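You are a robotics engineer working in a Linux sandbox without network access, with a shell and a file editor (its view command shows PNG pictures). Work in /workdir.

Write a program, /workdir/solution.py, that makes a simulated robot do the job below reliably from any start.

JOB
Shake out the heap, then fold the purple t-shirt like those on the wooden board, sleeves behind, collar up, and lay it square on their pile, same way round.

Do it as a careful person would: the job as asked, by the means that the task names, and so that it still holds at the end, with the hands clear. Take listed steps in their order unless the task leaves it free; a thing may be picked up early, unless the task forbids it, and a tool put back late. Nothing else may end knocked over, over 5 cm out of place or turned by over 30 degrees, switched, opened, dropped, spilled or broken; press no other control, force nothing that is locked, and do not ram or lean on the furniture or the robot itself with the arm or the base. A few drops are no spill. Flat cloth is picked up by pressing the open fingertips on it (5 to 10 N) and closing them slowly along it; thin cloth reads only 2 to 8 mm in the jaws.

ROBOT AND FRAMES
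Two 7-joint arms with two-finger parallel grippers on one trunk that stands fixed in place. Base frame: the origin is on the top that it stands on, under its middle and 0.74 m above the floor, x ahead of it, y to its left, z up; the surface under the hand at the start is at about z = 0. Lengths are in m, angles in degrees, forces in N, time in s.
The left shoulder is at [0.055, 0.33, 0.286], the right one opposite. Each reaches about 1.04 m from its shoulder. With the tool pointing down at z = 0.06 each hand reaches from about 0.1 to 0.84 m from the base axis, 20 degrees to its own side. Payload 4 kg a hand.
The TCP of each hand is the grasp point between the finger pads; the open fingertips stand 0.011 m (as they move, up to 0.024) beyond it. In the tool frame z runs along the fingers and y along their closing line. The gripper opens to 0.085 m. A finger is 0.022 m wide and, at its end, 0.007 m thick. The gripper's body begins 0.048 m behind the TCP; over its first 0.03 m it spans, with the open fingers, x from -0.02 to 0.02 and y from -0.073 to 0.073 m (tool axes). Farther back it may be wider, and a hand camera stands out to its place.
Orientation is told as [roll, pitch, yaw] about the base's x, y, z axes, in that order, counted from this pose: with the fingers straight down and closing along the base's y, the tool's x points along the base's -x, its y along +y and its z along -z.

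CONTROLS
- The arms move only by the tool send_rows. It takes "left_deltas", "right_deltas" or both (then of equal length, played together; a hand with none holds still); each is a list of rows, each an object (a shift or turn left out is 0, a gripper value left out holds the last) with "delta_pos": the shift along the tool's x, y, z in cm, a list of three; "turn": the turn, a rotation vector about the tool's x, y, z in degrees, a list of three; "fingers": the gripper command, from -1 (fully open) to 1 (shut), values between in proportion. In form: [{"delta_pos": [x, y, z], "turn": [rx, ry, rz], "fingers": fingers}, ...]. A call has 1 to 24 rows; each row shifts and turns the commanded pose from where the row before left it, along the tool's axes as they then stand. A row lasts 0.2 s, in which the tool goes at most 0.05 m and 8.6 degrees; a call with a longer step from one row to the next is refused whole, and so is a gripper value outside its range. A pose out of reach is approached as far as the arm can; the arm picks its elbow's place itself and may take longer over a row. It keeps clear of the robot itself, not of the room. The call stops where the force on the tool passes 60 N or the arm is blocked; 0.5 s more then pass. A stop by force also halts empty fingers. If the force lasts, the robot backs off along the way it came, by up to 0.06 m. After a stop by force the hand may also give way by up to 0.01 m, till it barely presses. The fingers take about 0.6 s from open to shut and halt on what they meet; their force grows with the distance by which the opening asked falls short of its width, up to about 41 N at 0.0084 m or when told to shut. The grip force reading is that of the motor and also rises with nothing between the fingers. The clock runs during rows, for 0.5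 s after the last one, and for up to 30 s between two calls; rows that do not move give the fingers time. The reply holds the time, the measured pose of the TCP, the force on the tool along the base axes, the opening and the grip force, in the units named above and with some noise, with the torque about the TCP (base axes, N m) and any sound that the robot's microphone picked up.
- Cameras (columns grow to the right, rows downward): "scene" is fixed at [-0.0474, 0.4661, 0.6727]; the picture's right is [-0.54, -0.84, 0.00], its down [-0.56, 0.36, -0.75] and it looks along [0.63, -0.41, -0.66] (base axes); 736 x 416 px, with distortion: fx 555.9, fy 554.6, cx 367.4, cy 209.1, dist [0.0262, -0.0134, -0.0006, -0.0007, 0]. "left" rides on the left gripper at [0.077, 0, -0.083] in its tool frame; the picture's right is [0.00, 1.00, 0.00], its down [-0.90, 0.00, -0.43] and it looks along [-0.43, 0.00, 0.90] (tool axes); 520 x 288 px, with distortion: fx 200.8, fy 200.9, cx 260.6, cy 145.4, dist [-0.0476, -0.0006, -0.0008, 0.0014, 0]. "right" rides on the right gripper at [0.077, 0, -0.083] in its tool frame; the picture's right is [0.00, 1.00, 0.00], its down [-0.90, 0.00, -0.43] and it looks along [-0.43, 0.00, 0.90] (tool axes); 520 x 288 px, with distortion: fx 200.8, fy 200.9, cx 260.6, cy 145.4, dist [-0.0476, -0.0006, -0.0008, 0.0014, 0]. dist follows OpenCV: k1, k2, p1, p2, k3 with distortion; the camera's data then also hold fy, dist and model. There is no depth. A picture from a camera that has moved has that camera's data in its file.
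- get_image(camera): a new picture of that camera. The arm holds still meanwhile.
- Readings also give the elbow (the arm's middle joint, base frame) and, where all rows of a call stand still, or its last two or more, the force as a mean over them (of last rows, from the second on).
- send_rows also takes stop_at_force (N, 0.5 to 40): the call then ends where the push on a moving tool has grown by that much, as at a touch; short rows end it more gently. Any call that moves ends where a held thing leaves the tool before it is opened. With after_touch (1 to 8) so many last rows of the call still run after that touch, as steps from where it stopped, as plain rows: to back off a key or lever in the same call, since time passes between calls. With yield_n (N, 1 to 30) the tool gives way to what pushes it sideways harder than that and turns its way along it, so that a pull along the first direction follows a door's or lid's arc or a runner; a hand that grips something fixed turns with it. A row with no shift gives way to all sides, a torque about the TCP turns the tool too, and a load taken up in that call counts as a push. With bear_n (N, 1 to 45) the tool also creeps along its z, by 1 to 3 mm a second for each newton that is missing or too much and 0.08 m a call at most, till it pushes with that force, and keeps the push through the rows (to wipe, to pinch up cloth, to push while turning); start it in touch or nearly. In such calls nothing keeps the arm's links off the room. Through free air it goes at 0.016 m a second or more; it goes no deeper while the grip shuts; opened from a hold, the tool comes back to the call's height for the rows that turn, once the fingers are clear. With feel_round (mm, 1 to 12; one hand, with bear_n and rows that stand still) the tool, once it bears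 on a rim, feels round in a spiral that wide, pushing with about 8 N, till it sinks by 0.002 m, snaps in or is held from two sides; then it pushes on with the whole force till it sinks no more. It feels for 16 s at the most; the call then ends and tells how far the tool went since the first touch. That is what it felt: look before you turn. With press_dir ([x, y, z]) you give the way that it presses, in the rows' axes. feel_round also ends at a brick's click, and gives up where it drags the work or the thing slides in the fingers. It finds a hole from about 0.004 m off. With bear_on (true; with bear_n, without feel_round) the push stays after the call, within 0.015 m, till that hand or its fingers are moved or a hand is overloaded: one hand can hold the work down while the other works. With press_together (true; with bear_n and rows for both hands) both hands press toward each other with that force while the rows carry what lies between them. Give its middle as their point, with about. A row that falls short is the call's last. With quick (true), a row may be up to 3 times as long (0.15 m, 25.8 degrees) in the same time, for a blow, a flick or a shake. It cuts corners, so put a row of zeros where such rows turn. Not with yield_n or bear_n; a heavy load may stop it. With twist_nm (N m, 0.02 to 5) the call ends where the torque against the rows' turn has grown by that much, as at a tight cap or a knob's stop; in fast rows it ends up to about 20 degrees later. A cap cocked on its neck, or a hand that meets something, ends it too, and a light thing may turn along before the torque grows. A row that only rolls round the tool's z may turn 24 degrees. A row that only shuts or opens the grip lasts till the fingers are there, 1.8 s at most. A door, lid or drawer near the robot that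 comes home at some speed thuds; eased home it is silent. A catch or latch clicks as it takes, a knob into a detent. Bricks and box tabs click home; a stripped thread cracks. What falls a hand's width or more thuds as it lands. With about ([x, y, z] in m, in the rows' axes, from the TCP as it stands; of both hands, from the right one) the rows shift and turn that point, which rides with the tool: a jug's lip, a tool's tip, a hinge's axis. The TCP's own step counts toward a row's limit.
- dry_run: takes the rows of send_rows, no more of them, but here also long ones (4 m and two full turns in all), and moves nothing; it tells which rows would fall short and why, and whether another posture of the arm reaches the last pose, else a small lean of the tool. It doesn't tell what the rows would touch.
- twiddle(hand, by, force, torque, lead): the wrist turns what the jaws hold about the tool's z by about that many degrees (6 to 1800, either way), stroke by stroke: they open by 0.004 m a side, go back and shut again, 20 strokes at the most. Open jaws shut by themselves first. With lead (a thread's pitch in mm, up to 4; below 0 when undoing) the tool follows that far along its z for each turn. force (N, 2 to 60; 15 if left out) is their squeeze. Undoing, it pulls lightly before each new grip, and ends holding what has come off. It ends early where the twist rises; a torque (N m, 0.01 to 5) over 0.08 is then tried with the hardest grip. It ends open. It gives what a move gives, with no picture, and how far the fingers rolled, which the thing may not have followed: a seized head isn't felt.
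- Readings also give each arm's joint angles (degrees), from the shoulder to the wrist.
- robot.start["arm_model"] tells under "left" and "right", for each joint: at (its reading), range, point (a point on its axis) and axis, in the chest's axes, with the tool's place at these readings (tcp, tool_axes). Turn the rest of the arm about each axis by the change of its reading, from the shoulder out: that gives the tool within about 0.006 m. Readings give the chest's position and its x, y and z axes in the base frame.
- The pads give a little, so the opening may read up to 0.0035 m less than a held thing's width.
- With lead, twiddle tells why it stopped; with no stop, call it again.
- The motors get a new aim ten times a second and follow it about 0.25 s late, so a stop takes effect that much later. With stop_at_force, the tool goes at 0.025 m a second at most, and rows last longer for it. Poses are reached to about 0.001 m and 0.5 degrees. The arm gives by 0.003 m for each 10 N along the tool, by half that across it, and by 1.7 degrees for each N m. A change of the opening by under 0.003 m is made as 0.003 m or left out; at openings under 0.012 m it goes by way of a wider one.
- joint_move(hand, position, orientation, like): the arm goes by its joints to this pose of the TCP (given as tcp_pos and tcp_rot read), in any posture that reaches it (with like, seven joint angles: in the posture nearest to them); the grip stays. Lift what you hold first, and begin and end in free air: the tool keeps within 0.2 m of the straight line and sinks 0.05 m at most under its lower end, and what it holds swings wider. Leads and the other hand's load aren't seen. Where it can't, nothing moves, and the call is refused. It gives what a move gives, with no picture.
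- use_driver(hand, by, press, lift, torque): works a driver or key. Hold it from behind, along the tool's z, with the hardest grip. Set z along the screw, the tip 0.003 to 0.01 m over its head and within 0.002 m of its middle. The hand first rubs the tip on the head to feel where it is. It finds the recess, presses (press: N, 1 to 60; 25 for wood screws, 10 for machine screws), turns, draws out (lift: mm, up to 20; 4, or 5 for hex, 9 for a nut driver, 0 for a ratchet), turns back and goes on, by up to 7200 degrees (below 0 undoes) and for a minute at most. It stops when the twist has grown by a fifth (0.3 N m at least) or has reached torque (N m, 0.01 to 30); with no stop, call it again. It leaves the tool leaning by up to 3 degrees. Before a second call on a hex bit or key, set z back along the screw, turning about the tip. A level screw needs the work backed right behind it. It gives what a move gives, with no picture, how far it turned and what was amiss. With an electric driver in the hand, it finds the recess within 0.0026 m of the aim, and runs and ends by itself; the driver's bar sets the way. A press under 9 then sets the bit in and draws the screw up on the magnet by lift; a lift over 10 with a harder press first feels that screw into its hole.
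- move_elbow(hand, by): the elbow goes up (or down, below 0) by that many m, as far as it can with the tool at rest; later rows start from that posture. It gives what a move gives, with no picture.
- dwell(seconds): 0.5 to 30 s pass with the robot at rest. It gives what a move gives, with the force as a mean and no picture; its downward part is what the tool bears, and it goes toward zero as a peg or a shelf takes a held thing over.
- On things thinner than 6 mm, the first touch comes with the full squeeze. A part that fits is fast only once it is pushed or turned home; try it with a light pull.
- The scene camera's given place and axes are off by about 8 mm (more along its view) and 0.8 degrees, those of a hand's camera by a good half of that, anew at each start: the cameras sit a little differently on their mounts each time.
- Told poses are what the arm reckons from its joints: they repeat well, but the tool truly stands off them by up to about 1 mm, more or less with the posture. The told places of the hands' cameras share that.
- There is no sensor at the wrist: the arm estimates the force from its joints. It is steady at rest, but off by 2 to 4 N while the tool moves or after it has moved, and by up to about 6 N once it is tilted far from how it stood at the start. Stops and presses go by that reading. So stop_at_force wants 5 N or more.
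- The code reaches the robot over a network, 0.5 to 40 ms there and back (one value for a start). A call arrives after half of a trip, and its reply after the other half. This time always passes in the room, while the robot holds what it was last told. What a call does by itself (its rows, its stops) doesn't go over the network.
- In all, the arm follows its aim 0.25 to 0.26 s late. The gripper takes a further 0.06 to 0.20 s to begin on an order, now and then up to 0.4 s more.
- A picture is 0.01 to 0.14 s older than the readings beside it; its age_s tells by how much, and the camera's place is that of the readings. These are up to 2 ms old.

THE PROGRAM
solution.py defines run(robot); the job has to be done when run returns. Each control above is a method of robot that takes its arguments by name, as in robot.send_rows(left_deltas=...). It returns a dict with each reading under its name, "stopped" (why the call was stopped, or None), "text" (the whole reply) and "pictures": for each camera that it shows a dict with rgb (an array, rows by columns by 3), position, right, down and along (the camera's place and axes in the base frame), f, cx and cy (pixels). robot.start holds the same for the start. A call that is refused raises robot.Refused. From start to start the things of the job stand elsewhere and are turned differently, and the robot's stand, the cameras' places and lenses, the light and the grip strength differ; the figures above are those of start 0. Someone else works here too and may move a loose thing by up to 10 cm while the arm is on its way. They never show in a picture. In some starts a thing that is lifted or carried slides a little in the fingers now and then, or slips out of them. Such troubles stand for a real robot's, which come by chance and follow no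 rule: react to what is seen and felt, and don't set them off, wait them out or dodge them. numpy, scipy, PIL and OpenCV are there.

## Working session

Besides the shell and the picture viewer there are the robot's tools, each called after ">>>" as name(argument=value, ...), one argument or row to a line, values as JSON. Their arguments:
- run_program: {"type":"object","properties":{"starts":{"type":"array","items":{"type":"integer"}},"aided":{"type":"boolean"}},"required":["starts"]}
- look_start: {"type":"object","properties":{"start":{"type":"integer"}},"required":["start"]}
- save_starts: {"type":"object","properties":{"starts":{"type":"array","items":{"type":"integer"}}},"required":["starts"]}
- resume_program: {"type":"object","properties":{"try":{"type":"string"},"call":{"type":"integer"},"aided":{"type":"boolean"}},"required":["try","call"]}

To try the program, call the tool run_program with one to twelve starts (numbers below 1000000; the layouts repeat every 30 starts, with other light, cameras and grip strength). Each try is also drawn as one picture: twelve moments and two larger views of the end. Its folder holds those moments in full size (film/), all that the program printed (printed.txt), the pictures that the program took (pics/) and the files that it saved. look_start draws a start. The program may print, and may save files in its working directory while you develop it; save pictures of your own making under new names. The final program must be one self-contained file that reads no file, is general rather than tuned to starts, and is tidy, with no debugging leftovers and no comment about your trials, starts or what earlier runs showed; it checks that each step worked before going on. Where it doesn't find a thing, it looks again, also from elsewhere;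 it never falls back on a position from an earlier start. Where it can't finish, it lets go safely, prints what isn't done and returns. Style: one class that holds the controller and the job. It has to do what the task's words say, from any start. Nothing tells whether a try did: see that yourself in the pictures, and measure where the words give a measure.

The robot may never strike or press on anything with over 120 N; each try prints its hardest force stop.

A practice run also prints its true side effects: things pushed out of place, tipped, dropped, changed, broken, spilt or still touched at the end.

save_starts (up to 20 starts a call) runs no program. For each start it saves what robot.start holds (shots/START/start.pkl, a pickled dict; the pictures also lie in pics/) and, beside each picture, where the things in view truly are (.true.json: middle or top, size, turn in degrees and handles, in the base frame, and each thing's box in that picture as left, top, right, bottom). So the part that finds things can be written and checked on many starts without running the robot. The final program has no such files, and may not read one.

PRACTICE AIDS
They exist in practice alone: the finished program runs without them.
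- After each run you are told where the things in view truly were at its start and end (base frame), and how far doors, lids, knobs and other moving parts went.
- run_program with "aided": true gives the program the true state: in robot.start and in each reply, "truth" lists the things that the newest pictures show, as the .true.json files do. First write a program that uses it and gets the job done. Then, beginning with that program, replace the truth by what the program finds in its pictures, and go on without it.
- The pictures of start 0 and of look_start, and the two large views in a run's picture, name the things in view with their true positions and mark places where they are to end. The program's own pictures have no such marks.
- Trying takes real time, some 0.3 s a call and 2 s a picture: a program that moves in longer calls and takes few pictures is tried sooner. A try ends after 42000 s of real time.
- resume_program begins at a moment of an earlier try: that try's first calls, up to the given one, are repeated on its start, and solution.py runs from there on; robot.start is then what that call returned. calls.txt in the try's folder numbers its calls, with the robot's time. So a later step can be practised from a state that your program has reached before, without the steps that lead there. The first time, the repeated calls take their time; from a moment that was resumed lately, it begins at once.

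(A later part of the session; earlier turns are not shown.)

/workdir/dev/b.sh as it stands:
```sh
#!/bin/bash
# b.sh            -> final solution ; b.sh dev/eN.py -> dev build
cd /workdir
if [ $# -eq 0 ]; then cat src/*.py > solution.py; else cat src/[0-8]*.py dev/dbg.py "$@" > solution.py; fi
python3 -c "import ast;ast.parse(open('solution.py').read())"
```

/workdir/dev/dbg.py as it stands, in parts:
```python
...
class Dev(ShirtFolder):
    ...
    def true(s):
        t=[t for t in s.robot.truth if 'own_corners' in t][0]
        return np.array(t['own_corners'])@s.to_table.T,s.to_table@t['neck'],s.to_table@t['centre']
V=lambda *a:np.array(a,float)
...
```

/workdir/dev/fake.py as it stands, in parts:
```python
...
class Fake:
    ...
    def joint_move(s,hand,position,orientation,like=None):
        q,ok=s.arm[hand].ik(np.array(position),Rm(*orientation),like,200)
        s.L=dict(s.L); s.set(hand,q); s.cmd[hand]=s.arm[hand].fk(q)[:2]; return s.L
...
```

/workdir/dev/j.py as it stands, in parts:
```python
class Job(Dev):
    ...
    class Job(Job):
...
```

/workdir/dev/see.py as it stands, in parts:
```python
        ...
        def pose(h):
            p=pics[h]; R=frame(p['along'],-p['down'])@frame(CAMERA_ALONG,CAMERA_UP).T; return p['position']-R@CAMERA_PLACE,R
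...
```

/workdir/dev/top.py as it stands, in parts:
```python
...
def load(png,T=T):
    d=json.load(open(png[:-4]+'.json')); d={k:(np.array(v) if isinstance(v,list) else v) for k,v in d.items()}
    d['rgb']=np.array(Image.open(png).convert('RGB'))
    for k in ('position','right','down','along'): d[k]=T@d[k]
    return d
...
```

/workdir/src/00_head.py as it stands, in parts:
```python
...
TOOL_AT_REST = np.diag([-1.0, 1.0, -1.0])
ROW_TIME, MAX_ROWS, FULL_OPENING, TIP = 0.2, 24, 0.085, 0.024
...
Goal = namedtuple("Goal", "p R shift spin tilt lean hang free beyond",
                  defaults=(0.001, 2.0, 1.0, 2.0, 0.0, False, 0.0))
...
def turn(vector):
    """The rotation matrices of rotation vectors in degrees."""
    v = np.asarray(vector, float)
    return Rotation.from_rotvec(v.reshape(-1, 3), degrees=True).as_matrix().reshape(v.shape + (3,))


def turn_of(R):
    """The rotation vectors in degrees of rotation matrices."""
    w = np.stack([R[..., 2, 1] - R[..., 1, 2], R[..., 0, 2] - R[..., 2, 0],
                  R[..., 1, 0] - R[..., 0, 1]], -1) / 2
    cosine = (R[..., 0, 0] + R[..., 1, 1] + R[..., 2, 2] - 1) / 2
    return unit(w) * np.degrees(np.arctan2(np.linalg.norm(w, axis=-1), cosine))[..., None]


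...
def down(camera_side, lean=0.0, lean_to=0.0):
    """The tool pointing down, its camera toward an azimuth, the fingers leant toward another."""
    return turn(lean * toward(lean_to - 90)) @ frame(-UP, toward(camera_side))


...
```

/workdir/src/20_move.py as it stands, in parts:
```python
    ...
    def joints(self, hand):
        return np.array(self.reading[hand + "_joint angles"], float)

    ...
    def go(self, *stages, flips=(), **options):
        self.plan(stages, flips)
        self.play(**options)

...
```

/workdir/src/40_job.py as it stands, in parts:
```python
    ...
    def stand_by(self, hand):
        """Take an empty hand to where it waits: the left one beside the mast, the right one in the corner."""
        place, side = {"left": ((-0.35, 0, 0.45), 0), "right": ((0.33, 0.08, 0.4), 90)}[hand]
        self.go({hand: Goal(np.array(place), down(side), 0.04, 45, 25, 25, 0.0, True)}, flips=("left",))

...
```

```bash
cd /workdir && grep -hE "stopped|reach|blocked" runs/026_start*/log.txt | cut -c1-420 | head -40; echo; sed -n 1,60p runs/026_start90/log.txt | cut -c1-220; head -5 runs/026_start90/calls.txt | cut -c1-300; cat dev/see.py dev/insp.py; cat dev/fake.py
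```

```text
#121 t243.6 rt4978 send l[-0.179 -0.275  0.078] q[139, 47, -4, 82, 20, 54, 73] Fz2.2 w0.0505 stopped in row 4 (left hand): the force on the tool changed by as much as was asked; the commanded pose now lies on the row's line, as far along as the tool got 
#122 t258.5 rt5683 send l[-0.158 -0.436  0.08 ] q[-27, -84, -80, 34, -81, 92, -62] Fz1.4 w0.0504 stopped in row 5 (left hand): the force on the tool changed by as much as was asked; the commanded pose now lies on the row's line, as far along as the tool got 
#200 t420.2 rt9340 send l[0.323 0.289 0.035] q[62, 49, 32, 93, -33, 48, -55] Fz-0.8 w0.0504 r[ 0.265 -0.112  0.041] q[22, 54, -30, 133, 22, 49, -32] Fz-2.9 w0.0504  right hand out of reach, approached as far as the arm can: row 1 (row 1: the arm would meet the robot's body; short by 0.005 m and 0.0 degrees)
#202 t426.9 rt9502 send l[0.323 0.29  0.059] q[63, 47, 33, 92, -31, 50, -56] Fz-2.0 w0.0252 r[ 0.264 -0.112  0.041] q[22, 54, -30, 133, 22, 49, -32] Fz-2.9 w0.0236  right hand out of reach, approached as far as the arm can: row 1 (row 1: the arm would meet the robot's body; short by 0.023 m and 0.0 degrees)
#209 t438.8 rt9577 send l[0.321 0.292 0.038] q[38, 46, -2, 91, -8, 45, 108] Fz-0.4 w0.0504 r[ 0.268 -0.112  0.04 ] q[25, 52, -23, 133, 16, 47, -24] Fz0.4 w0.0504  right hand out of reach, approached as far as the arm can: row 1 (row 1: the arm would meet the robot's body; short by 0.003 m and 0.0 degrees)
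#211 t441.4 rt9647 send l[0.321 0.292 0.062] q[38, 44, -2, 90, -7, 48, 108] Fz-1.3 w0.0252 r[ 0.267 -0.112  0.039] q[25, 52, -23, 133, 16, 47, -24] Fz0.8 w0.0248  right hand out of reach, approached as far as the arm can: row 1 (row 1: the arm would meet the robot's body; short by 0.023 m and 0.0 degrees)
#218 t453.1 rt9717 send l[0.327 0.29  0.036] q[37, 47, -8, 90, 5, 44, 96] Fz-1.1 w0.05 r[ 0.278 -0.115  0.039] q[22, 53, -26, 133, 21, 49, -28] Fz-0.6 w0.0504  right hand out of reach, approached as far as the arm can: row 1 (row 1: the arm would meet the robot's body; short by 0.006 m and 0.0 degrees)
#220 t459.8 rt9850 send l[0.327 0.289 0.061] q[37, 45, -8, 89, 4, 47, 96] Fz-2.8 w0.0252 r[ 0.278 -0.115  0.039] q[22, 53, -26, 133, 21, 49, -28] Fz-0.8 w0.0252  right hand out of reach, approached as far as the arm can: row 1 (row 1: the arm would meet the robot's body; short by 0.023 m and 0.0 degrees)
#122 t249.9 rt5015 send l[-0.179 -0.334  0.079] q[-10, -82, -86, 63, -67, 87, -60] Fz4.3 w0.0509 stopped in row 5 (left hand): the force on the tool changed by as much as was asked; the commanded pose now lies on the row's line, as far along as the tool got 
#123 t252.8 rt5762 send l[-0.181 -0.411  0.078] q[-30, -78, -96, 40, -78, 94, -75] Fz2.3 w0.0505 stopped in row 5 (left hand): the force on the tool changed by as much as was asked; the commanded pose now lies on the row's line, as far along as the tool got 
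#121 t252.6 rt4966 send l[-0.222 -0.363  0.079] q[142, 58, -6, 57, 19, 68, 73] Fz2.3 w0.0504 stopped in row 4 (left hand): the force on the tool changed by as much as was asked; the commanded pose now lies on the row's line, as far along as the tool got 
#122 t242.1 rt4775 send l[-0.232 -0.204  0.078] q[134, 40, -12, 96, 17, 46, 68] Fz4.0 w0.0504 stopped in row 5 (left hand): the force on the tool changed by as much as was asked; the commanded pose now lies on the row's line, as far along as the tool got 
#85 t184.4 rt4079 send l[0.146 0.305 0.381] q[62, -4, 18, 97, 5, 78, 1] Fz0.6 w0.0851 r[ 0.311 -0.117  0.105] q[-91, -84, -96, 127, -31, 87, -97] Fz-0.1 w0.0851  right hand out of reach, approached as far as the arm can: row 14 (row 14: the arm would meet the robot's body; short by 0.007 m and 1.0 degrees)
Starting over: a move was cut short: out of reach
#97 t226.8 rt5159 send l[0.142 0.309 0.375] q[61, -4, 18, 98, 4, 77, 4] Fz-0.6 w0.0851 r[ 0.306 -0.116  0.105] q[-90, -81, -100, 126, -30, 84, -103] Fz0.6 w0.0851  right hand out of reach, approached as far as the arm can: row 15 (row 15: the arm would meet the robot's body; short by 0.005 m and 1.0 degrees)
Starting over: a move was cut short: out of reach
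#125 t341.9 rt7906 send l[0.146 0.308 0.39 ] q[57, -5, 15, 97, 3, 77, 6] Fz-0.2 w0.0851 r[ 0.308 -0.116  0.105] q[-91, -79, -102, 126, -29, 83, -104] Fz0.2 w0.0851  right hand out of reach, approached as far as the arm can: row 14 (row 14: the arm would meet the robot's body; short by 0.008 m and 2.0 degrees)
Starting over: a move was cut short: out of reach
#132 t370.8 rt8542 send l[0.147 0.309 0.396] q[57, -6, 14, 97, 4, 77, 4] Fz-1.0 w0.0851 r[ 0.308 -0.117  0.105] q[-91, -81, -101, 126, -29, 84, -103] Fz-1.1 w0.0851  right hand out of reach, approached as far as the arm can: row 15 (row 15: the arm would meet the robot's body; short by 0.007 m and 1.0 degrees)
Starting over: a move was cut short: out of reach
#144 t420.3 rt9794 send l[0.153 0.307 0.404] q[56, -6, 14, 96, 3, 77, 5] Fz0.6 w0.0851 r[ 0.31  -0.117  0.105] q[-92, -82, -101, 126, -29, 85, -103] Fz-0.5 w0.0848  right hand out of reach, approached as far as the arm can: row 15 (row 15: the arm would meet the robot's body; short by 0.007 m and 1.0 degrees)
Starting over: a move was cut short: out of reach
#161 t487.6 rt11422 send l[0.142 0.308 0.415] q[54, -9, 11, 96, 3, 77, 4] Fz-0.3 w0.0851 r[ 0.307 -0.116  0.105] q[-91, -79, -102, 126, -29, 83, -105] Fz-2.2 w0.0851  right hand out of reach, approached as far as the arm can: row 15 (row 15: the arm would meet the robot's body; short by 0.006 m and 1.0 degrees)
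Starting over: a move was cut short: out of reach
#168 t514.0 rt11928 send l[0.142 0.304 0.421] q[54, -9, 12, 96, 1, 77, 8] Fz0.6 w0.0851 r[ 0.309 -0.117  0.105] q[-91, -81, -101, 126, -29, 85, -103] Fz-0.4 w0.0851  right hand out of reach, approached as far as the arm can: row 15 (row 15: the arm would meet the robot's body; short by 0.008 m and 1.0 degrees)
Starting over: a move was cut short: out of reach
#123 t263.0 rt5011 send l[-0.155 -0.462  0.081] q[-19, -84, -91, 39, -58, 76, -60] Fz4.2 w0.0503 stopped in row 4 (left hand): the force on the tool changed by as much as was asked; the commanded pose now lies on the row's line, as far along as the tool got 
#121 t239.2 rt4851 send l[-0.232 -0.187  0.077] q[133, 39, -14, 100, 18, 44, 67] Fz7.6 w0.0504 stopped in row 5 (left hand): the force on the tool changed by as much as was asked; the commanded pose now lies on the row's line, as far along as the tool got 
#121 t258.2 rt5128 send l[-0.208 -0.304  0.077] q[140, 50, -4, 74, 18, 58, 75] Fz3.0 w0.0504 stopped in row 5 (left hand): the force on the tool changed by as much as was asked; the commanded pose now lies on the row's line, as far along as the tool got 
#234 t482.3 rt11116 send l[-0.068  0.396  0.655] q[5, -44, -2, 85, 5, 83, 84] Fz-0.4 w0.0 r[ 0.342 -0.014  0.652] q[12, -41, -13, 84, 10, 84, 64] Fz2.1 w0.0036 stopped in row 13 (left hand): the held thing left the tool; the commanded pose is now the measured one 
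Starting over: a move was cut short: stopped in row 13 (left hand): the held thing left the tool; the commanded pose is now the measured one
#121 t251.0 rt5148 send l[-0.22  -0.387  0.079] q[142, 62, -9, 48, 26, 74, -104] Fz2.5 w0.05 stopped in row 5 (left hand): the force on the tool changed by as much as was asked; the commanded pose now lies on the row's line, as far along as the tool got 

walls [0.492 0.588] 46.0
STEP tip
  plan flaw 0.20 cost 17 tries 1 in 0.5s 
#1 t5.4 rt11 send l[0.102 0.32  0.446] q[5, -15, -19, 95, -10, 82, 13] Fz0.2 w0.0852 r[0.308 0.034 0.446] q[34, -24, 4, 101, -5, 87, 26] Fz1.5 w0.0852  
#2 pic left own [[0.122, 0.299, 0.004], [0.091, 0.404, 0.002], [0.242, 0.317, 0.012], [0.053, 0.323, 0.001]] neck [0.139 0.505 0.004] open 0.12
TRUE {"c": [[0.0331, 0.4546, 0.062], [0.0421, 0.3013, 0.003], [0.2608, 0.3334, 0.007], [0.2087, 0.481, 0.002]], "m": [0.1105, 0.3937, 0.044], "top": 0.145}
#3 pic right own [[0.122, 0.299, 0.004], [0.091, 0.404, 0.002], [0.242, 0.317, 0.012], [0.053, 0.323, 0.001]] neck [0.139 0.505 0.004] open 0.12
TRUE {"c": [[0.0331, 0.4546, 0.062], [0.0421, 0.3013, 0.003], [0.2608, 0.3334, 0.007], [0.2087, 0.481, 0.002]], "m": [0.1105, 0.3937, 0.044], "top": 0.145}
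  plan flaw 0.13 cost 5 tries 1 in 0.4s 
#4 t9.0 rt16 send l[-0.07   0.473  0.413] q[-14, -24, -4, 107, 2, 79, 2] Fz1.1 w0.0852 r[0.114 0.351 0.444] q[62, 22, -4, 58, 8, 82, -23] Fz0.1 w0.0852  
#5 pic right own [[0.122, 0.299, 0.004], [0.091, 0.404, 0.002], [0.242, 0.317, 0.012], [0.053, 0.323, 0.001]] neck [0.139 0.505 0.004] open 0.12
TRUE {"c": [[0.0331, 0.4546, 0.062], [0.0421, 0.3013, 0.003], [0.2608, 0.3334, 0.007], [0.2087, 0.481, 0.002]], "m": [0.1105, 0.3937, 0.044], "top": 0.145}
TAKE {'right': ([0.24, 0.339, 0.0], -27)}
  plan flaw 0.11 cost 20 tries 1 in 1.3s 
#6 t13.8 rt24 send l[-0.05   0.471  0.443] q[-13, -27, -4, 105, 0, 77, 3] Fz-1.2 w0.0852 r[0.239 0.339 0.113] q[42, 42, -14, 83, 14, 58, 46] Fz-0.9 w0.0852  
#7 pic right own [[0.122, 0.299, 0.004], [0.091, 0.404, 0.002], [0.242, 0.317, 0.012], [0.053, 0.323, 0.001]] neck [0.139 0.505 0.004] open 0.12
TRUE {"c": [[0.0331, 0.4546, 0.062], [0.0421, 0.3013, 0.003], [0.2608, 0.3334, 0.007], [0.2087, 0.481, 0.002]], "m": [0.1105, 0.3937, 0.044], "top": 0.145}
CLOSE right [ 0.008 -0.003]
#8 t14.9 rt26 send l[-0.049  0.47   0.442] q[-13, -27, -4, 105, 0, 77, 2] Fz-0.9 w0.0852 r[0.238 0.34  0.054] q[43, 48, -13, 85, 16, 51, 45] Fz1.5 w0.06  
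#9 t17.7 rt103 send r[0.246 0.337 0.026] q[42, 50, -12, 87, 17, 47, 45] Fz1.2 w0.0044  
#10 t21.4 rt235 send l[-0.049  0.47   0.442] q[-12, -26, -4, 105, 0, 77, 3] Fz0.2 w0.0852 r[0.152 0.238 0.858] q[38, -14, -24, 62, 14, 50, 1] Fz-0.1 w0.004  
#11 t25.1 rt377 send l[-0.048  0.471  0.441] q[-12, -26, -4, 105, 0, 77, 3] Fz-0.6 w0.0852 r[0.135 0.314 0.883] q[38, -5, -25, 57, 14, 40, -3] Fz0.1 w0.004  
#12 pic scene own [[0.054, 0.393, 0.166], [0.185, 0.356, 0.389], [0.131, 0.333, 0.878], [0.182, 0.347, 0.267]] neck [0.051 0.321 0.612] open 0.07
TRUE {"c": [[0.0287, 0.3004, 0.686], [0.0535, 0.2958, 0.676], [0.2064, 0.3706, 0.255], [0.124, 0.4725, 0.356]], "m": [0.1231, 0.3621, 0.529], "top": 0.911}
#13 t28.7 rt507 send l[-0.048  0.471  0.441] q[-12, -26, -4, 105, 0, 77, 3] Fz-0.6 w0.0852 r[0.401 0.14  0.591] q[40, -32, 6, 103, 12, 50, 19] Fz0.2 w0.004  
#14 pic scene own [[0.213, 0.297, 0.002], [0.449, 0.142, 0.078], [0.406, 0.153, 0.578], [0.379, 0.126, 0.002]] neck [0.333 0.166 0.3  ] open 0.11
TRUE {"c": [[0.205, 0.2886, 0.007], [0.421, 0.0717, 0.029], [0.4951, 0.1989, 0.038], [0.228, 0.3109, 0.019]], "m": [0.3964, 0.183, 0.227], "top": 0.61}
STEP diag
  plan flaw 0.04 cost 4 tries 1 in 0.5s 
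#15 t31.1 rt587 send l[0.091 0.295 0.351] q[12, -15, -18, 112, -11, 68, 24] Fz1.2 w0.0852 r[0.398 0.14  0.592] q[36, -31, 1, 103, 15, 50, 16] Fz-0.4 w0.004  
#16 pic left own [[0.213, 0.297, 0.002], [0.445, 0.144, 0.077], [0.404, 0.153, 0.578], [0.379, 0.126, 0.001]] neck [0.327 0.179 0.301] open 0.1
TRUE {"c": [[0.205, 0.2886, 0.007], [0.4088, 0.0807, 0.028], [0.4957, 0.2081, 0.038], [0.228, 0.3109, 0.019]], "m": [0.3935, 0.1872, 0.226], "top": 0.61}
TAKE {'left': ([0.225, 0.291, 0.0], 171)}
  plan flaw 0.35 cost 61 tries 1 in 1.9s 
#17 t35.3 rt720 send l[0.226 0.29  0.113] q[25, 35, -28, 103, 21, 51, -11] Fz0.2 w0.0852 r[0.395 0.14  0.59 ] q[32, -33, -1, 107, 16, 44, 13] Fz1.3 w0.004  
#18 pic left own [[0.213, 0.297, 0.002], [0.444, 0.144, 0.077], [0.403, 0.155, 0.577], [0.379, 0.126, 0.002]] neck [0.326 0.18  0.301] open 0.1
TRUE {"c": [[0.205, 0.2886, 0.007], [0.4066, 0.0828, 0.027], [0.4956, 0.2095, 0.039], [0.228, 0.3109, 0.019]], "m": [0.3921, 0.1872, 0.226], "top": 0.608}
CLOSE left [-0.002  0.   ]
#19 t36.6 rt761 send l[0.227 0.29  0.054] q[27, 42, -26, 103, 26, 46, -13] Fz1.1 w0.0504 r[0.395 0.141 0.59 ] q[34, -33, 0, 106, 16, 45, 15] Fz2.2 w0.004  
#20 t39.4 rt848 send l[0.225 0.29  0.025] q[28, 45, -24, 105, 27, 42, -14] Fz0.0 w0.0036  
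#21 t43.8 rt1006 send l[-0.073  0.394  0.666] q[-2, -42, -5, 82, 4, 84, 88] Fz-0.4 w0.0036 r[ 0.345 -0.022  0.664] q[41, -44, -12, 88, 26, 82, 38] Fz-0.8 w0.004  
#22 t47.3 rt1132 send l[-0.121  0.345  0.638] q[-3, -49, -6, 83, 5, 93, 88] Fz-1.4 w0.0036 r[ 0.295 -0.072  0.636] q[40, -49, -17, 88, 21, 90, 36] Fz1.1 w0.004  
#23 pic scene own [[-0.114, 0.363, 0.626], [0.04, 0.207, 0.237], [0.305, -0.06, 0.624], [0.076, 0.241, 0.116]] neck [ 0.239 -0.02   0.326] open 0.19
TRUE {"c": [[-0.125, 0.3528, 0.636], [0.268, -0.0767, 0.601], [0.3104, -0.0773, 0.628], [-0.1238, 0.3642, 0.629]], "m": [0.1205, 0.1435, 0.409], "top": 0.644}
#24 t52.0 rt1300 send l[0.362 0.496 0.184] q[10, 33, -20, 92, 18, 34, 86] Fz0.8 w0.0036 r[0.403 0.075 0.382] q[23, -17, -16, 113, 22, 69, 5] Fz0.4 w0.004  
#25 pic scene own [[0.37, 0.502, 0.163], [0.287, 0.279, 0.006], [0.411, 0.074, 0.363], [0.192, 0.298, 0.001]] neck [0.357 0.059 0.067] open 0.23
TRUE {"c": [[0.186, 0.325, 0.012], [0.3546, 0.0246, 0.004], [0.4531, 0.1338, 0.169], [0.3638, 0.5106, 0.169]], "m": [0.3628, 0.2418, 0.09], "top": 0.392}
#26 t53.6 rt1360 send l[0.362 0.495 0.183] q[10, 33, -20, 92, 18, 35, 86] Fz0.8 w0.0296  
STEP ab
  plan flaw 0.06 cost 8 tries 1 in 0.4s 
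#27 t56.3 rt1453 send l[0.094 0.296 0.349] q[16, -14, -14, 112, -10, 67, 27] Fz0.1 w0.0852 r[0.402 0.076 0.383] q[23, -14, -17, 110, 22, 73, 4] Fz-0.8 w0.004  
#28 pic left own [[0.424, 0.568, 0.002], [0.287, 0.279, 0.006], [0.409, 0.075, 0.364], [0.192, 0.298, 0.001]] neck [0.355 0.059 0.066] open 0.25
TRUE {"c": [[0.3032, 0.4954, 0.02], [0.3546, 0.0246, 0.004], [0.407, 0.0601, 0.375], [0.4164, 0.5766, 0.004]], "m": [0.3628, 0.2447, 0.084], "top": 0.392}
TAKE {'left': ([0.199, 0.31, 0.0], 163)}
  plan flaw 0.24 cost 56 tries 1 in 1.7s 
#29 t60.0 rt1581 send l[0.201 0.309 0.113] q[27, 31, -21, 108, 16, 47, 2] Fz1.8 w0.0852 r[0.399 0.078 0.384] q[22, -12, -19, 108, 22, 75, 2] Fz0.1 w0.004  
#30 pic left own [[0.424, 0.568, 0.002], [0.287, 0.279, 0.006], [0.407, 0.076, 0.365], [0.192, 0.298, 0.001]] neck [0.355 0.059 0.066] open 0.25
TRUE {"c": [[0.3032, 0.4954, 0.02], [0.3546, 0.0246, 0.004], [0.4035, 0.0608, 0.377], [0.4164, 0.5766, 0.004]], "m": [0.3621, 0.2454, 0.084], "top": 0.393}
CLOSE left [-0.003 -0.003]
#31 t61.2 rt1619 send l[0.201 0.308 0.053] q[30, 39, -19, 108, 20, 42, 1] Fz0.5 w0.05 r[0.4   0.078 0.383] q[23, -12, -18, 108, 21, 75, 5] Fz0.2 w0.004  
1 5.4 s send_rows
2 5.5 s get_image
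3 5.5 s get_image
4 9.0 s send_rows
5 9.1 s get_image
# see.py png[+png]... : draw outline + features (calibrated, fused) -> pics/t.png
import sys,os; sys.path.insert(0,'/workdir/dev')
from top import *
import glob,pickle,types
src=''.join(open(f).read() for f in sorted(glob.glob('/workdir/src/[0-8]*.py'))); exec(src,g); globals().update(g)
WALLS={0:(.495,.585),7:(.495,.585),11:(.495,.585),18:(.495,.585),1:(.495,.685),6:(.495,.685),12:(.495,.685),5:(.545,.635),10:(.545,.535),15:(.545,.535),14:(.545,.485)}
for k in (2,3,4,13): WALLS[k]=(.545,.435)
for k in (8,9,16,17,19): WALLS[k]=(.495,.485)
_J={}
def job(f):
    n=int([x for x in f.split('/') if 'start' in x or x.isdigit()][0].split('start')[-1]); d=os.path.dirname(f)
    if d not in _J:
        c=_J[d]=ShirtFolder.__new__(ShirtFolder); c.to_table=np.eye(3); c.gains=dict.fromkeys(HANDS,1.); pics={h:load(f'{d}/000_{h}.png',np.eye(3)) for h in HANDS}
        c.robot=types.SimpleNamespace(start={'pictures':pics}); c.reading={h+'_grip_width':.085 for h in HANDS}
        def pose(h):
            p=pics[h]; R=frame(p['along'],-p['down'])@frame(CAMERA_ALONG,CAMERA_UP).T; return p['position']-R@CAMERA_PLACE,R
        c.pose=pose; c.mount_errors={h:c.mount_error(h) for h in HANDS}; c.free={h:c.free_pixels(h) for h in HANDS}
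        if n%30 in WALLS: c.walls=np.array(WALLS[n%30])
        else: c.walls=c.find_corner()[1]
        c.to_table=T; c.gains={h:c.white_balance(h) for h in HANDS}
    return _J[d]
def pic(f,w=.085):
    c=job(f); h='left' if 'left' in f else 'right'; c.reading[h+'_grip_width']=w
    p=c.picture(h,{'pictures':{h:load(f,np.eye(3))}}); p['rgb']=p['rgb'].clip(0,255); return p
if __name__=='__main__':
    kw=dict(x=(-.15,.56),y=(-.2,.6),res=.002); kw.update(eval('dict(%s)'%os.environ.get('K',''))); n=int(os.environ.get('C',4)); ims=[]
    fs=sys.argv[1:]; k=int(os.environ.get('F',1)); w=float(os.environ.get('W',.085))
    for i in range(0,len(fs),k):
        f=fs[i]; c=job(f); ps=[pic(x,w) for x in fs[i:i+k]]; im=top(ps[0],**kw)
        s=c.shape(ps) if 'z' not in kw else c.shape(ps,purple,kw['z'],PILE_SIDE)
        px=lambda q:(int((q[0]-kw['x'][0])/kw['res']),int((kw['y'][1]-q[1])/kw['res']))
        txt=f.split('/')[-3][4:].replace('start','s')+' '+f.split('/')[-1][:-4]
        if s:
            for q,ok in zip(s.line[::3],s.plain[::3]): cv2.circle(im,px(q),0,(0,255,0) if ok else (255,0,0))
            for q,o in c.find_hem(s) or []: cv2.line(im,px(q),px(q+o*.03),(255,0,0),2)
            r=c.find_print(s,X)
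            if r: cv2.line(im,px(r[0]-.15*r[1]),px(r[0]+.24*r[1]),(255,255,0)); txt+=' a%.1f'%azimuth(r[1])
        if '/000_' not in f and os.path.exists(os.path.dirname(f)+'/../log.txt'):
            files=[x for x in sorted(glob.glob(os.path.dirname(f)+'/*.png')) if '/000_' not in x]; ls=[l for l in open(os.path.dirname(f)+'/../log.txt') if ' pic ' in l]
            l=ls[files.index(f)]
            if 'own' in l:
                for j,q in enumerate(eval(l[l.index('[['):l.index(']]')+2])): cv2.circle(im,px(q),3,(255,255,0) if j<2 else (0,255,255),-1 if q[2]<.03 else 1)
        cv2.putText(im,txt,(30,im.shape[0]-6),0,.45,(255,255,255)); ims.append(im)
    ims+=[ims[0]*0]*(-len(ims)%min(n,len(ims)))
    Image.fromarray(np.vstack([np.hstack(ims[i:i+n]) for i in range(0,len(ims),n)])).save('/workdir/pics/t.png')
# insp.py RUN S... : prototype of the final check on kept pictures
import sys,os,re; sys.path.insert(0,'/workdir/dev')
from see import *
def shots(run,s):
    files=[f for f in sorted(glob.glob(f'runs/{run}_start{s}/pics/*.png')) if '/000_' not in f]; step=''; last=None; pf=None; out=[]; done=set()
    for l in open(f'runs/{run}_start{s}/log.txt'):
        if l.startswith('STEP'): step=l.split()[1]; fresh=True
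        if re.match(r'#\d+ pic',l) and files:
            last=files.pop(0)
            if step==os.environ.get('ST','look') and 'right' in last and pf and fresh: out.append((pf,last)); fresh=False
        if l.startswith('PILE'): pf=last
    return out
if __name__=='__main__':
  run=sys.argv[1]; ims=[]; res=.0015; n=int(os.environ.get('C',5))
  for s in sys.argv[2:]:
    for pf,f in shots(run,s):
        c=job(f); ps=c.shape([pic(pf)],pink,PILE_TOP-.012,PILE_SIDE); pile=c.measure_packet(ps); p=pic(f); z0=PILE_TOP+.012
        sh=c.shape([p],purple,z0,PILE_SIDE); F=frame(UP,pile.up)
        u=(sh.line-pile.middle)@pile.up; z=PILE_TOP+np.interp(u,[-.18,.18],[.024,.004]); cam=p['position']
        line=((cam+(sh.line-cam)*((z-cam[2])/(z0-cam[2]))[:,None]-pile.middle)@F)[:,:2]; ref=((ps.line-pile.middle)@F)[:,:2]
        lo,hi=line.min(0)-ref.min(0),line.max(0)-ref.max(0)
        fit=(ref-ref.mean(0))/ref.std(0)*line.std(0)+line.mean(0)
        far=lambda a,b:max(KDTree(a).query(b)[0].max(),KDTree(b).query(a)[0].max())
        a,b=np.meshgrid(np.arange(.2,-.2,-res),np.arange(.22,-.23,-res))
        P=at(pile.middle,z0)+a[...,None]*F[:,1]+b[...,None]*F[:,0]
        im=np.nan_to_num(sample(p,p['rgb'],P)).astype(np.uint8).copy()
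        L=np.log(cv2.GaussianBlur(im.astype(np.float32).sum(2),(0,0),1.5)+10)
        bh=cv2.morphologyEx(L,cv2.MORPH_BLACKHAT,cv2.getStructuringElement(cv2.MORPH_ELLIPSE,(13,13)))
        ch=c.find_print(sh,pile.up); o=(ch[0]-pile.middle)@F
        ok=(abs(a-o[1])<.118)&(b-o[0]>-.075)&(b-o[0]<.2)&~((abs(a-o[1])<.1)&(abs(b-o[0])<.04))&~((abs(a-o[1])<.1)&(b-o[0]>.135))
        area=[((bh>t)&ok).sum()*res**2*1e4 for t in (.08,.12,.16)]
        print('s%s pile %.0fx%.0f'%(s,pile.length*1e3,pile.width*1e3),'bot,rgt',(-1e3*lo).round(),'top,lft',(1e3*hi).round(),'size',(1e3*(hi-lo)).round(),'far %.0f fit %.0f'%(1e3*far(line,ref),1e3*far(line,fit)),'crease',np.round(area,1),'print',(1e3*o[:2]).round())
        im[(bh>.12)&ok]=(255,0,0)
        for q in ref[::3]: cv2.circle(im,(int((.2-q[1])/res),int((.22-q[0])/res)),0,(255,255,0))
        for q in line[::2]: cv2.circle(im,(int((.2-q[1])/res),int((.22-q[0])/res)),0,(0,255,0))
        cv2.putText(im,'s'+s,(4,14),0,.5,(255,255,255)); ims.append(im)
  ims+=[ims[0]*0]*(-len(ims)%min(n,len(ims)))
  Image.fromarray(np.vstack([np.hstack(ims[i:i+n]) for i in range(0,len(ims),n)])).save('/workdir/pics/t.png')
# kinematics-only stand-in to check motion plans
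import sys,pickle; sys.path.insert(0,'/workdir/dev')
from lib import *
class Fake:
    class Refused(Exception): pass
    def __init__(s,i=0,q=None):
        s.start=pickle.load(open(f'/workdir/shots/{i}/start.pkl','rb')); s.L=dict(s.start); s.arm={h:Arm(h) for h in HANDS}
        s.start['truth']=json.load(open(f'/workdir/shots/{i}/pics/000_left.true.json'))['things']
        if q:
            for h in q: s.set(h,np.array(q[h],float))
            s.start.update(s.L)
        s.cmd={h:(np.array(s.L[h+'_tcp_pos']),Rm(*s.L[h+'_tcp_rot'])) for h in HANDS}
    def set(s,h,q):
        t,R,_,_=s.arm[h].fk(q); s.L[h+'_tcp_pos']=list(t); s.L[h+'_tcp_rot']=list(rpy(R)); s.L[h+'_joint angles']=list(q)
    def send_rows(s,left_deltas=None,right_deltas=None,**kw):
        s.L=dict(s.L); s.L['text']=''
        for h,rows in (('left',left_deltas),('right',right_deltas)):
            if not rows: continue
            p,R=s.cmd[h]; q=s.L[h+'_joint angles']
            for r in rows:
                k=3 if kw.get('quick') else 1
                assert np.linalg.norm(r['delta_pos'])<=5*k and np.linalg.norm(r['turn'])<=8.6*k,r
                p=p+R@np.array(r['delta_pos'])/100; R=R@Rot.from_rotvec(np.radians(r['turn'])).as_matrix()
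                q,ok=s.arm[h].ik(p,R,q)
                if not ok: s.L['text']='out of reach'; p,R=s.arm[h].fk(q)[:2]; break
            s.cmd[h]=(p,R); s.set(h,q)
        s.L['time_s']=round(s.L['time_s']+.5+.2*len(left_deltas or right_deltas),1)
        return s.L
    def joint_move(s,hand,position,orientation,like=None):
        q,ok=s.arm[hand].ik(np.array(position),Rm(*orientation),like,200)
        s.L=dict(s.L); s.set(hand,q); s.cmd[hand]=s.arm[hand].fk(q)[:2]; return s.L
    def move_elbow(s,**k): return s.L
    def dwell(s,seconds): return s.L
    def get_image(s,camera): return s.start
if __name__=='__main__':
    import os; os.environ['FAKE']='1'
    g={}; exec(open('/workdir/solution.py').read(),g); g['run'](Fake(int(sys.argv[1]),eval(sys.argv[2]) if len(sys.argv)>2 else None))
```

```bash
cd /workdir && for s in 90 92 98 101; do echo s$s $(grep -oE "open [0-9.]+|STEP [a-z]+" runs/026_start$s/log.txt | awk '{print $2}' | head -62 | tr '\n' ' '); done; ls runs/026_start90/pics | head; cat runs/026_start90/printed.txt | head -30; python3 -c "
import json
d=json.load(open('shots/0/pics/000_scene.true.json'))
for k,v in d.items():
    if k!='things': print(k,v)
for t in d['things']: print(t)
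"
```

```text
s90 tip 0.12 0.12 0.12 0.12 0.07 0.11 diag 0.1 0.1 0.19 0.23 ab 0.25 0.25 0.15 0.4 0.41 hem 0.41 0.41 0.41 0.11 0.17 0.59 turn 0.6 0.6 0.6 0.13 0.51 carry 0.52 0.52 0.07 0.08 0.08 0.08 0.08 0.18 0.18 0.27 0.27 pre 0.29 pat look 0.29 down tip 0.29 0.29 0.29 fetch 0.08 down 0.08 0.13 0.13 0.13 0.13 0.13
s92 tip 0.12 0.12 0.12 0.12 0.06 0.09 diag 0.09 0.09 0.2 0.24 ab 0.26 0.26 0.15 0.33 0.35 hem 0.37 0.37 0.37 0.11 0.18 0.62 turn 0.63 0.63 0.63 0.14 0.48 carry 0.49 0.49 down tip 0.49 0.49 0.49 down tip 0.49 0.49 0.49 tip 0.49 0.49 0.49 down tip 0.49 0.49 0.49 tip 0.49 0.49 0.49 tip 0.49 0.49 0.49 down
s98 tip 0.12 0.12 0.12 0.12 0.07 0.11 diag 0.11 0.11 0.18 0.2 ab 0.22 0.22 0.14 0.36 0.38 hem 0.38 0.38 0.38 0.1 0.15 0.6 turn 0.6 0.6 0.6 0.12 0.49 carry 0.5 0.5 0.07 0.08 0.08 0.07 0.07 0.17 0.17 0.26 0.26 pre 0.28 pat look 0.28 down tip 0.28 0.28 0.28 fetch 0.08 down 0.09 0.11 0.12 0.12 0.12 0.12
s101 tip 0.12 0.12 0.12 0.12 0.06 0.1 diag 0.09 0.09 0.14 0.19 ab 0.21 0.21 0.15 0.37 0.37 hem 0.39 0.39 0.39 0.12 0.16 0.56 turn 0.54 0.54 0.54 0.14 0.5 carry 0.5 0.5 0.08 0.08 0.08 0.08 0.08 0.19 0.19 0.26 0.26 pre 0.28 pat look 0.28 down tip 0.28 0.28 0.28 fetch 0.09 down 0.07 0.14 0.14 0.14 0.14 0.14
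000_left.json
000_left.png
000_right.json
000_right.png
000_scene.json
000_scene.png
003_left.json
003_left.png
004_right.json
004_right.png
time_s 0.0
{'name': 'daisy t-shirt', 'centre': [0.36, 0.194, 0.044], 'corners': [[0.35, 0.292, 0.062], [0.246, 0.179, 0.003], [0.421, 0.044, 0.007], [0.491, 0.184, 0.002]], 'top_z': 0.145, 'own_corners': [[0.3, 0.12, 0.004], [0.354, 0.215, 0.002], [0.396, 0.046, 0.012], [0.269, 0.186, 0.001]], 'lies_open': 0.12, 'neck': [0.46, 0.251, 0.004], 'box': [288, 241, 437, 390]}
```

```bash
cd /workdir && cat > dev/e23.py <<'E'


def exp(robot):
    s=Job(robot); s.robot.quiet=True
    def gap(t,h='left'):
        p,R=s.pose(h); print(t,(1e3*(p-s.aim[h][0])).round(1),turn_of(R@s.aim[h][1].T).round(2))
    def tour(t):
        for p in ((.3,.4,.25),(-.05,.45,.3),(.1,.2,.42)):
            s.go({'left':Goal(V(*p),down(0),.002,20,5,5,0.,True)}); gap(t)
    s.stand_by('right'); tour('exact')
    print(s.reading['text'])
    for k in range(3):
        p,R=s.aim['left']; s.aim['left']=p+.003*X,turn([V(1.5,0,0),V(0,1.5,0),V(0,0,1.5)][k])@R
        if k==0: tour('bad')
        p,R=s.aim['left']; t=s.reading['time_s']
        s.reading=s.robot.joint_move(hand='left',position=(s.to_table.T@(p-TIP*R[:,2])).tolist(),orientation=Rotation.from_matrix(s.to_table.T@R@TOOL_AT_REST).as_euler('xyz',degrees=True).tolist(),like=s.joints('left').tolist())
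        gap('jm %.1f'%(s.reading['time_s']-t)); tour('after')
    print(s.reading['text'])
    print(s.robot.r.dry_run(left_deltas=[{'delta_pos':[0,0,1]}]))
E
dev/b.sh dev/j.py dev/e23.py
```

```text
(no output)
```

>>> run_program(
  starts=[0],
  aided=true,
)

```text
start 0: the program ran to its end; ended at 60 s after 21 calls; force stops 0; side effects: none; picture: runs/027_start0/film.png
truly, at the start (base frame, m): daisy t-shirt middle [0.36, 0.194, 0.044], its own corners (two of the hem, then the upper outer ends) [[0.3, 0.12, 0.004], [0.354, 0.215, 0.002], [0.396, 0.046, 0.012], [0.269, 0.186, 0.001]], the middle of its top edge [0.46, 0.251, 0.004], 12% lying open
truly, at the end (base frame, m): daisy t-shirt middle [0.36, 0.194, 0.044], its own corners (two of the hem, then the upper outer ends) [[0.3, 0.12, 0.004], [0.354, 0.215, 0.002], [0.396, 0.046, 0.012], [0.269, 0.186, 0.001]], the middle of its top edge [0.46, 0.251, 0.004], 12% lying open
```

```bash
cd /workdir; grep -v "plan flaw" runs/027_start0/log.txt | cut -c1-400
```

```text
walls [0.496 0.59 ] 45.00000000000001
NOTE twisted 108
exact [-0.6  0.5  0.2] [-0.06 -0.1  -0.14]
exact [-1.5  0.4  0.4] [-0.09 -0.19 -0.03]
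exact [-1.7 -0.6 -0.2] [ 0.16 -0.01  0.16]
time_s: 18.9
left_tcp_pos: [0.2099, 0.0728, 0.4437]
left_tcp_rot: [0.8, 3.2, 132.3]
left_wrist_force: [-1.2, 0.7, 0.6]
left_wrist_torque: [0.23, -0.05, -0.22]
left_grip_width: 0.0851
left_gripper_force: 0.0
left_joint angles: [2.1, -5.1, -49.9, 84.4, -4.5, 95.6, -4.9]
left_elbow: [0.0181, 0.3391, 0.704]
right_tcp_pos: [0.2969, -0.2014, 0.4002]
right_tcp_rot: [13.1, 6.4, -88.5]
right_wrist_force: [-0.3, 0.0, 2.2]
right_wrist_torque: [-0.14, 0.01, 0.03]
right_grip_width: 0.0851
right_gripper_force: 0.0
right_joint angles: [40.6, -17.3, 7.5, 105.0, 3.8, 77.7, 57.3]
right_elbow: [-0.031, -0.4151, 0.6881]
left joints allow a turn about the tool's z of: [180.0, -220.0]
right joints allow a turn about the tool's z of: [310.0, -190.0]
chest position: [0.0, -0.0, 0.286]
chest axes: [[1.0, 0.0, 0.0], [0.0, 1.0, 0.0], [0.0, 0.0, 1.0]]
bad [-3.9 -4.7 -5.2] [-1.46 -0.04  0.28]
bad [-3.7 -3.7 -5.8] [-1.37 -0.29  0.21]
  ctrl off left [ 1. -1.  3.  1. -2. -0.  2.]
bad [-2.8  0.2 -0.2] [-1.59 -0.07  0.01]
jm 1.7 [-0.3  0.6 -0.4] [-0.28  0.13  0.08]
after [ 0.   0.1 -0.5] [-0.08  0.18 -0.02]
after [-0.3 -0.5 -0.2] [ 0.24 -0.17 -0.14]
after [ 0.9  1.2 -0.7] [0.07 0.   0.01]
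jm 0.8 [ 0.   1.  -0.2] [ 0.29 -0.2   0.01]
after [-0.5  0.3  0.6] [-0.12  0.1   0.24]
after [-1.3 -0.4  0.4] [-0.01 -0.45  0.11]
after [ 0.2  0.5 -0.6] [ 0.1  -0.13  0.22]
jm 1.5 [-0.   0.4 -0.4] [ 0.2  -0.13  0.03]
after [-0.3  0.6  0.1] [ 0.01  0.07 -0.02]
after [-0.3 -0.6  0.1] [-0.12 -0.01 -0.16]
after [-0.2  0.6  0.3] [ 0.1   0.19 -0.02]
time_s: 59.8
left_tcp_pos: [0.212, 0.0722, 0.4442]
left_tcp_rot: [0.6, 2.4, 130.0]
left_wrist_force: [-0.5, -0.6, 0.2]
left_wrist_torque: [0.02, 0.04, -0.03]
left_grip_width: 0.0851
left_gripper_force: 0.1
left_joint angles: [18.3, -3.1, -37.2, 83.7, -2.3, 96.3, -5.8]
left_elbow: [0.0369, 0.3449, 0.7063]
right_tcp_pos: [0.246, -0.1914, 0.4567]
right_tcp_rot: [23.2, 16.5, -86.0]
right_wrist_force: [-1.6, -1.1, 0.7]
right_wrist_torque: [0.1, -0.29, 0.06]
right_grip_width: 0.0851
right_gripper_force: 0.0
right_joint angles: [41.3, -31.2, 2.0, 105.7, 1.9, 77.2, 51.3]
right_elbow: [-0.1, -0.4778, 0.6461]
left joints allow a turn about the tool's z of: [180.0, -170.0]
right joints allow a turn about the tool's z of: [310.0, -200.0]
chest position: [0.0, -0.0, 0.286]
chest axes: [[1.0, 0.0, 0.0], [0.0, 1.0, 0.0], [0.0, 0.0, 1.0]]
{'stopped': None, 'text': 'every row is in reach', 'every row is in reach': '', 'truth': [{'name': 'daisy t-shirt', 'centre': [0.36, 0.194, 0.044], 'corners': [[0.35, 0.292, 0.062], [0.246, 0.179, 0.003], [0.421, 0.044, 0.007], [0.491, 0.184, 0.002]], 'top_z': 0.145, 'own_corners': [[0.3, 0.12, 0.004], [0.354, 0.215, 0.002], [0.396, 0.046, 0.012], [0.269, 0.186, 0.001]], 'lies_open': 0.12, 'neck':
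```

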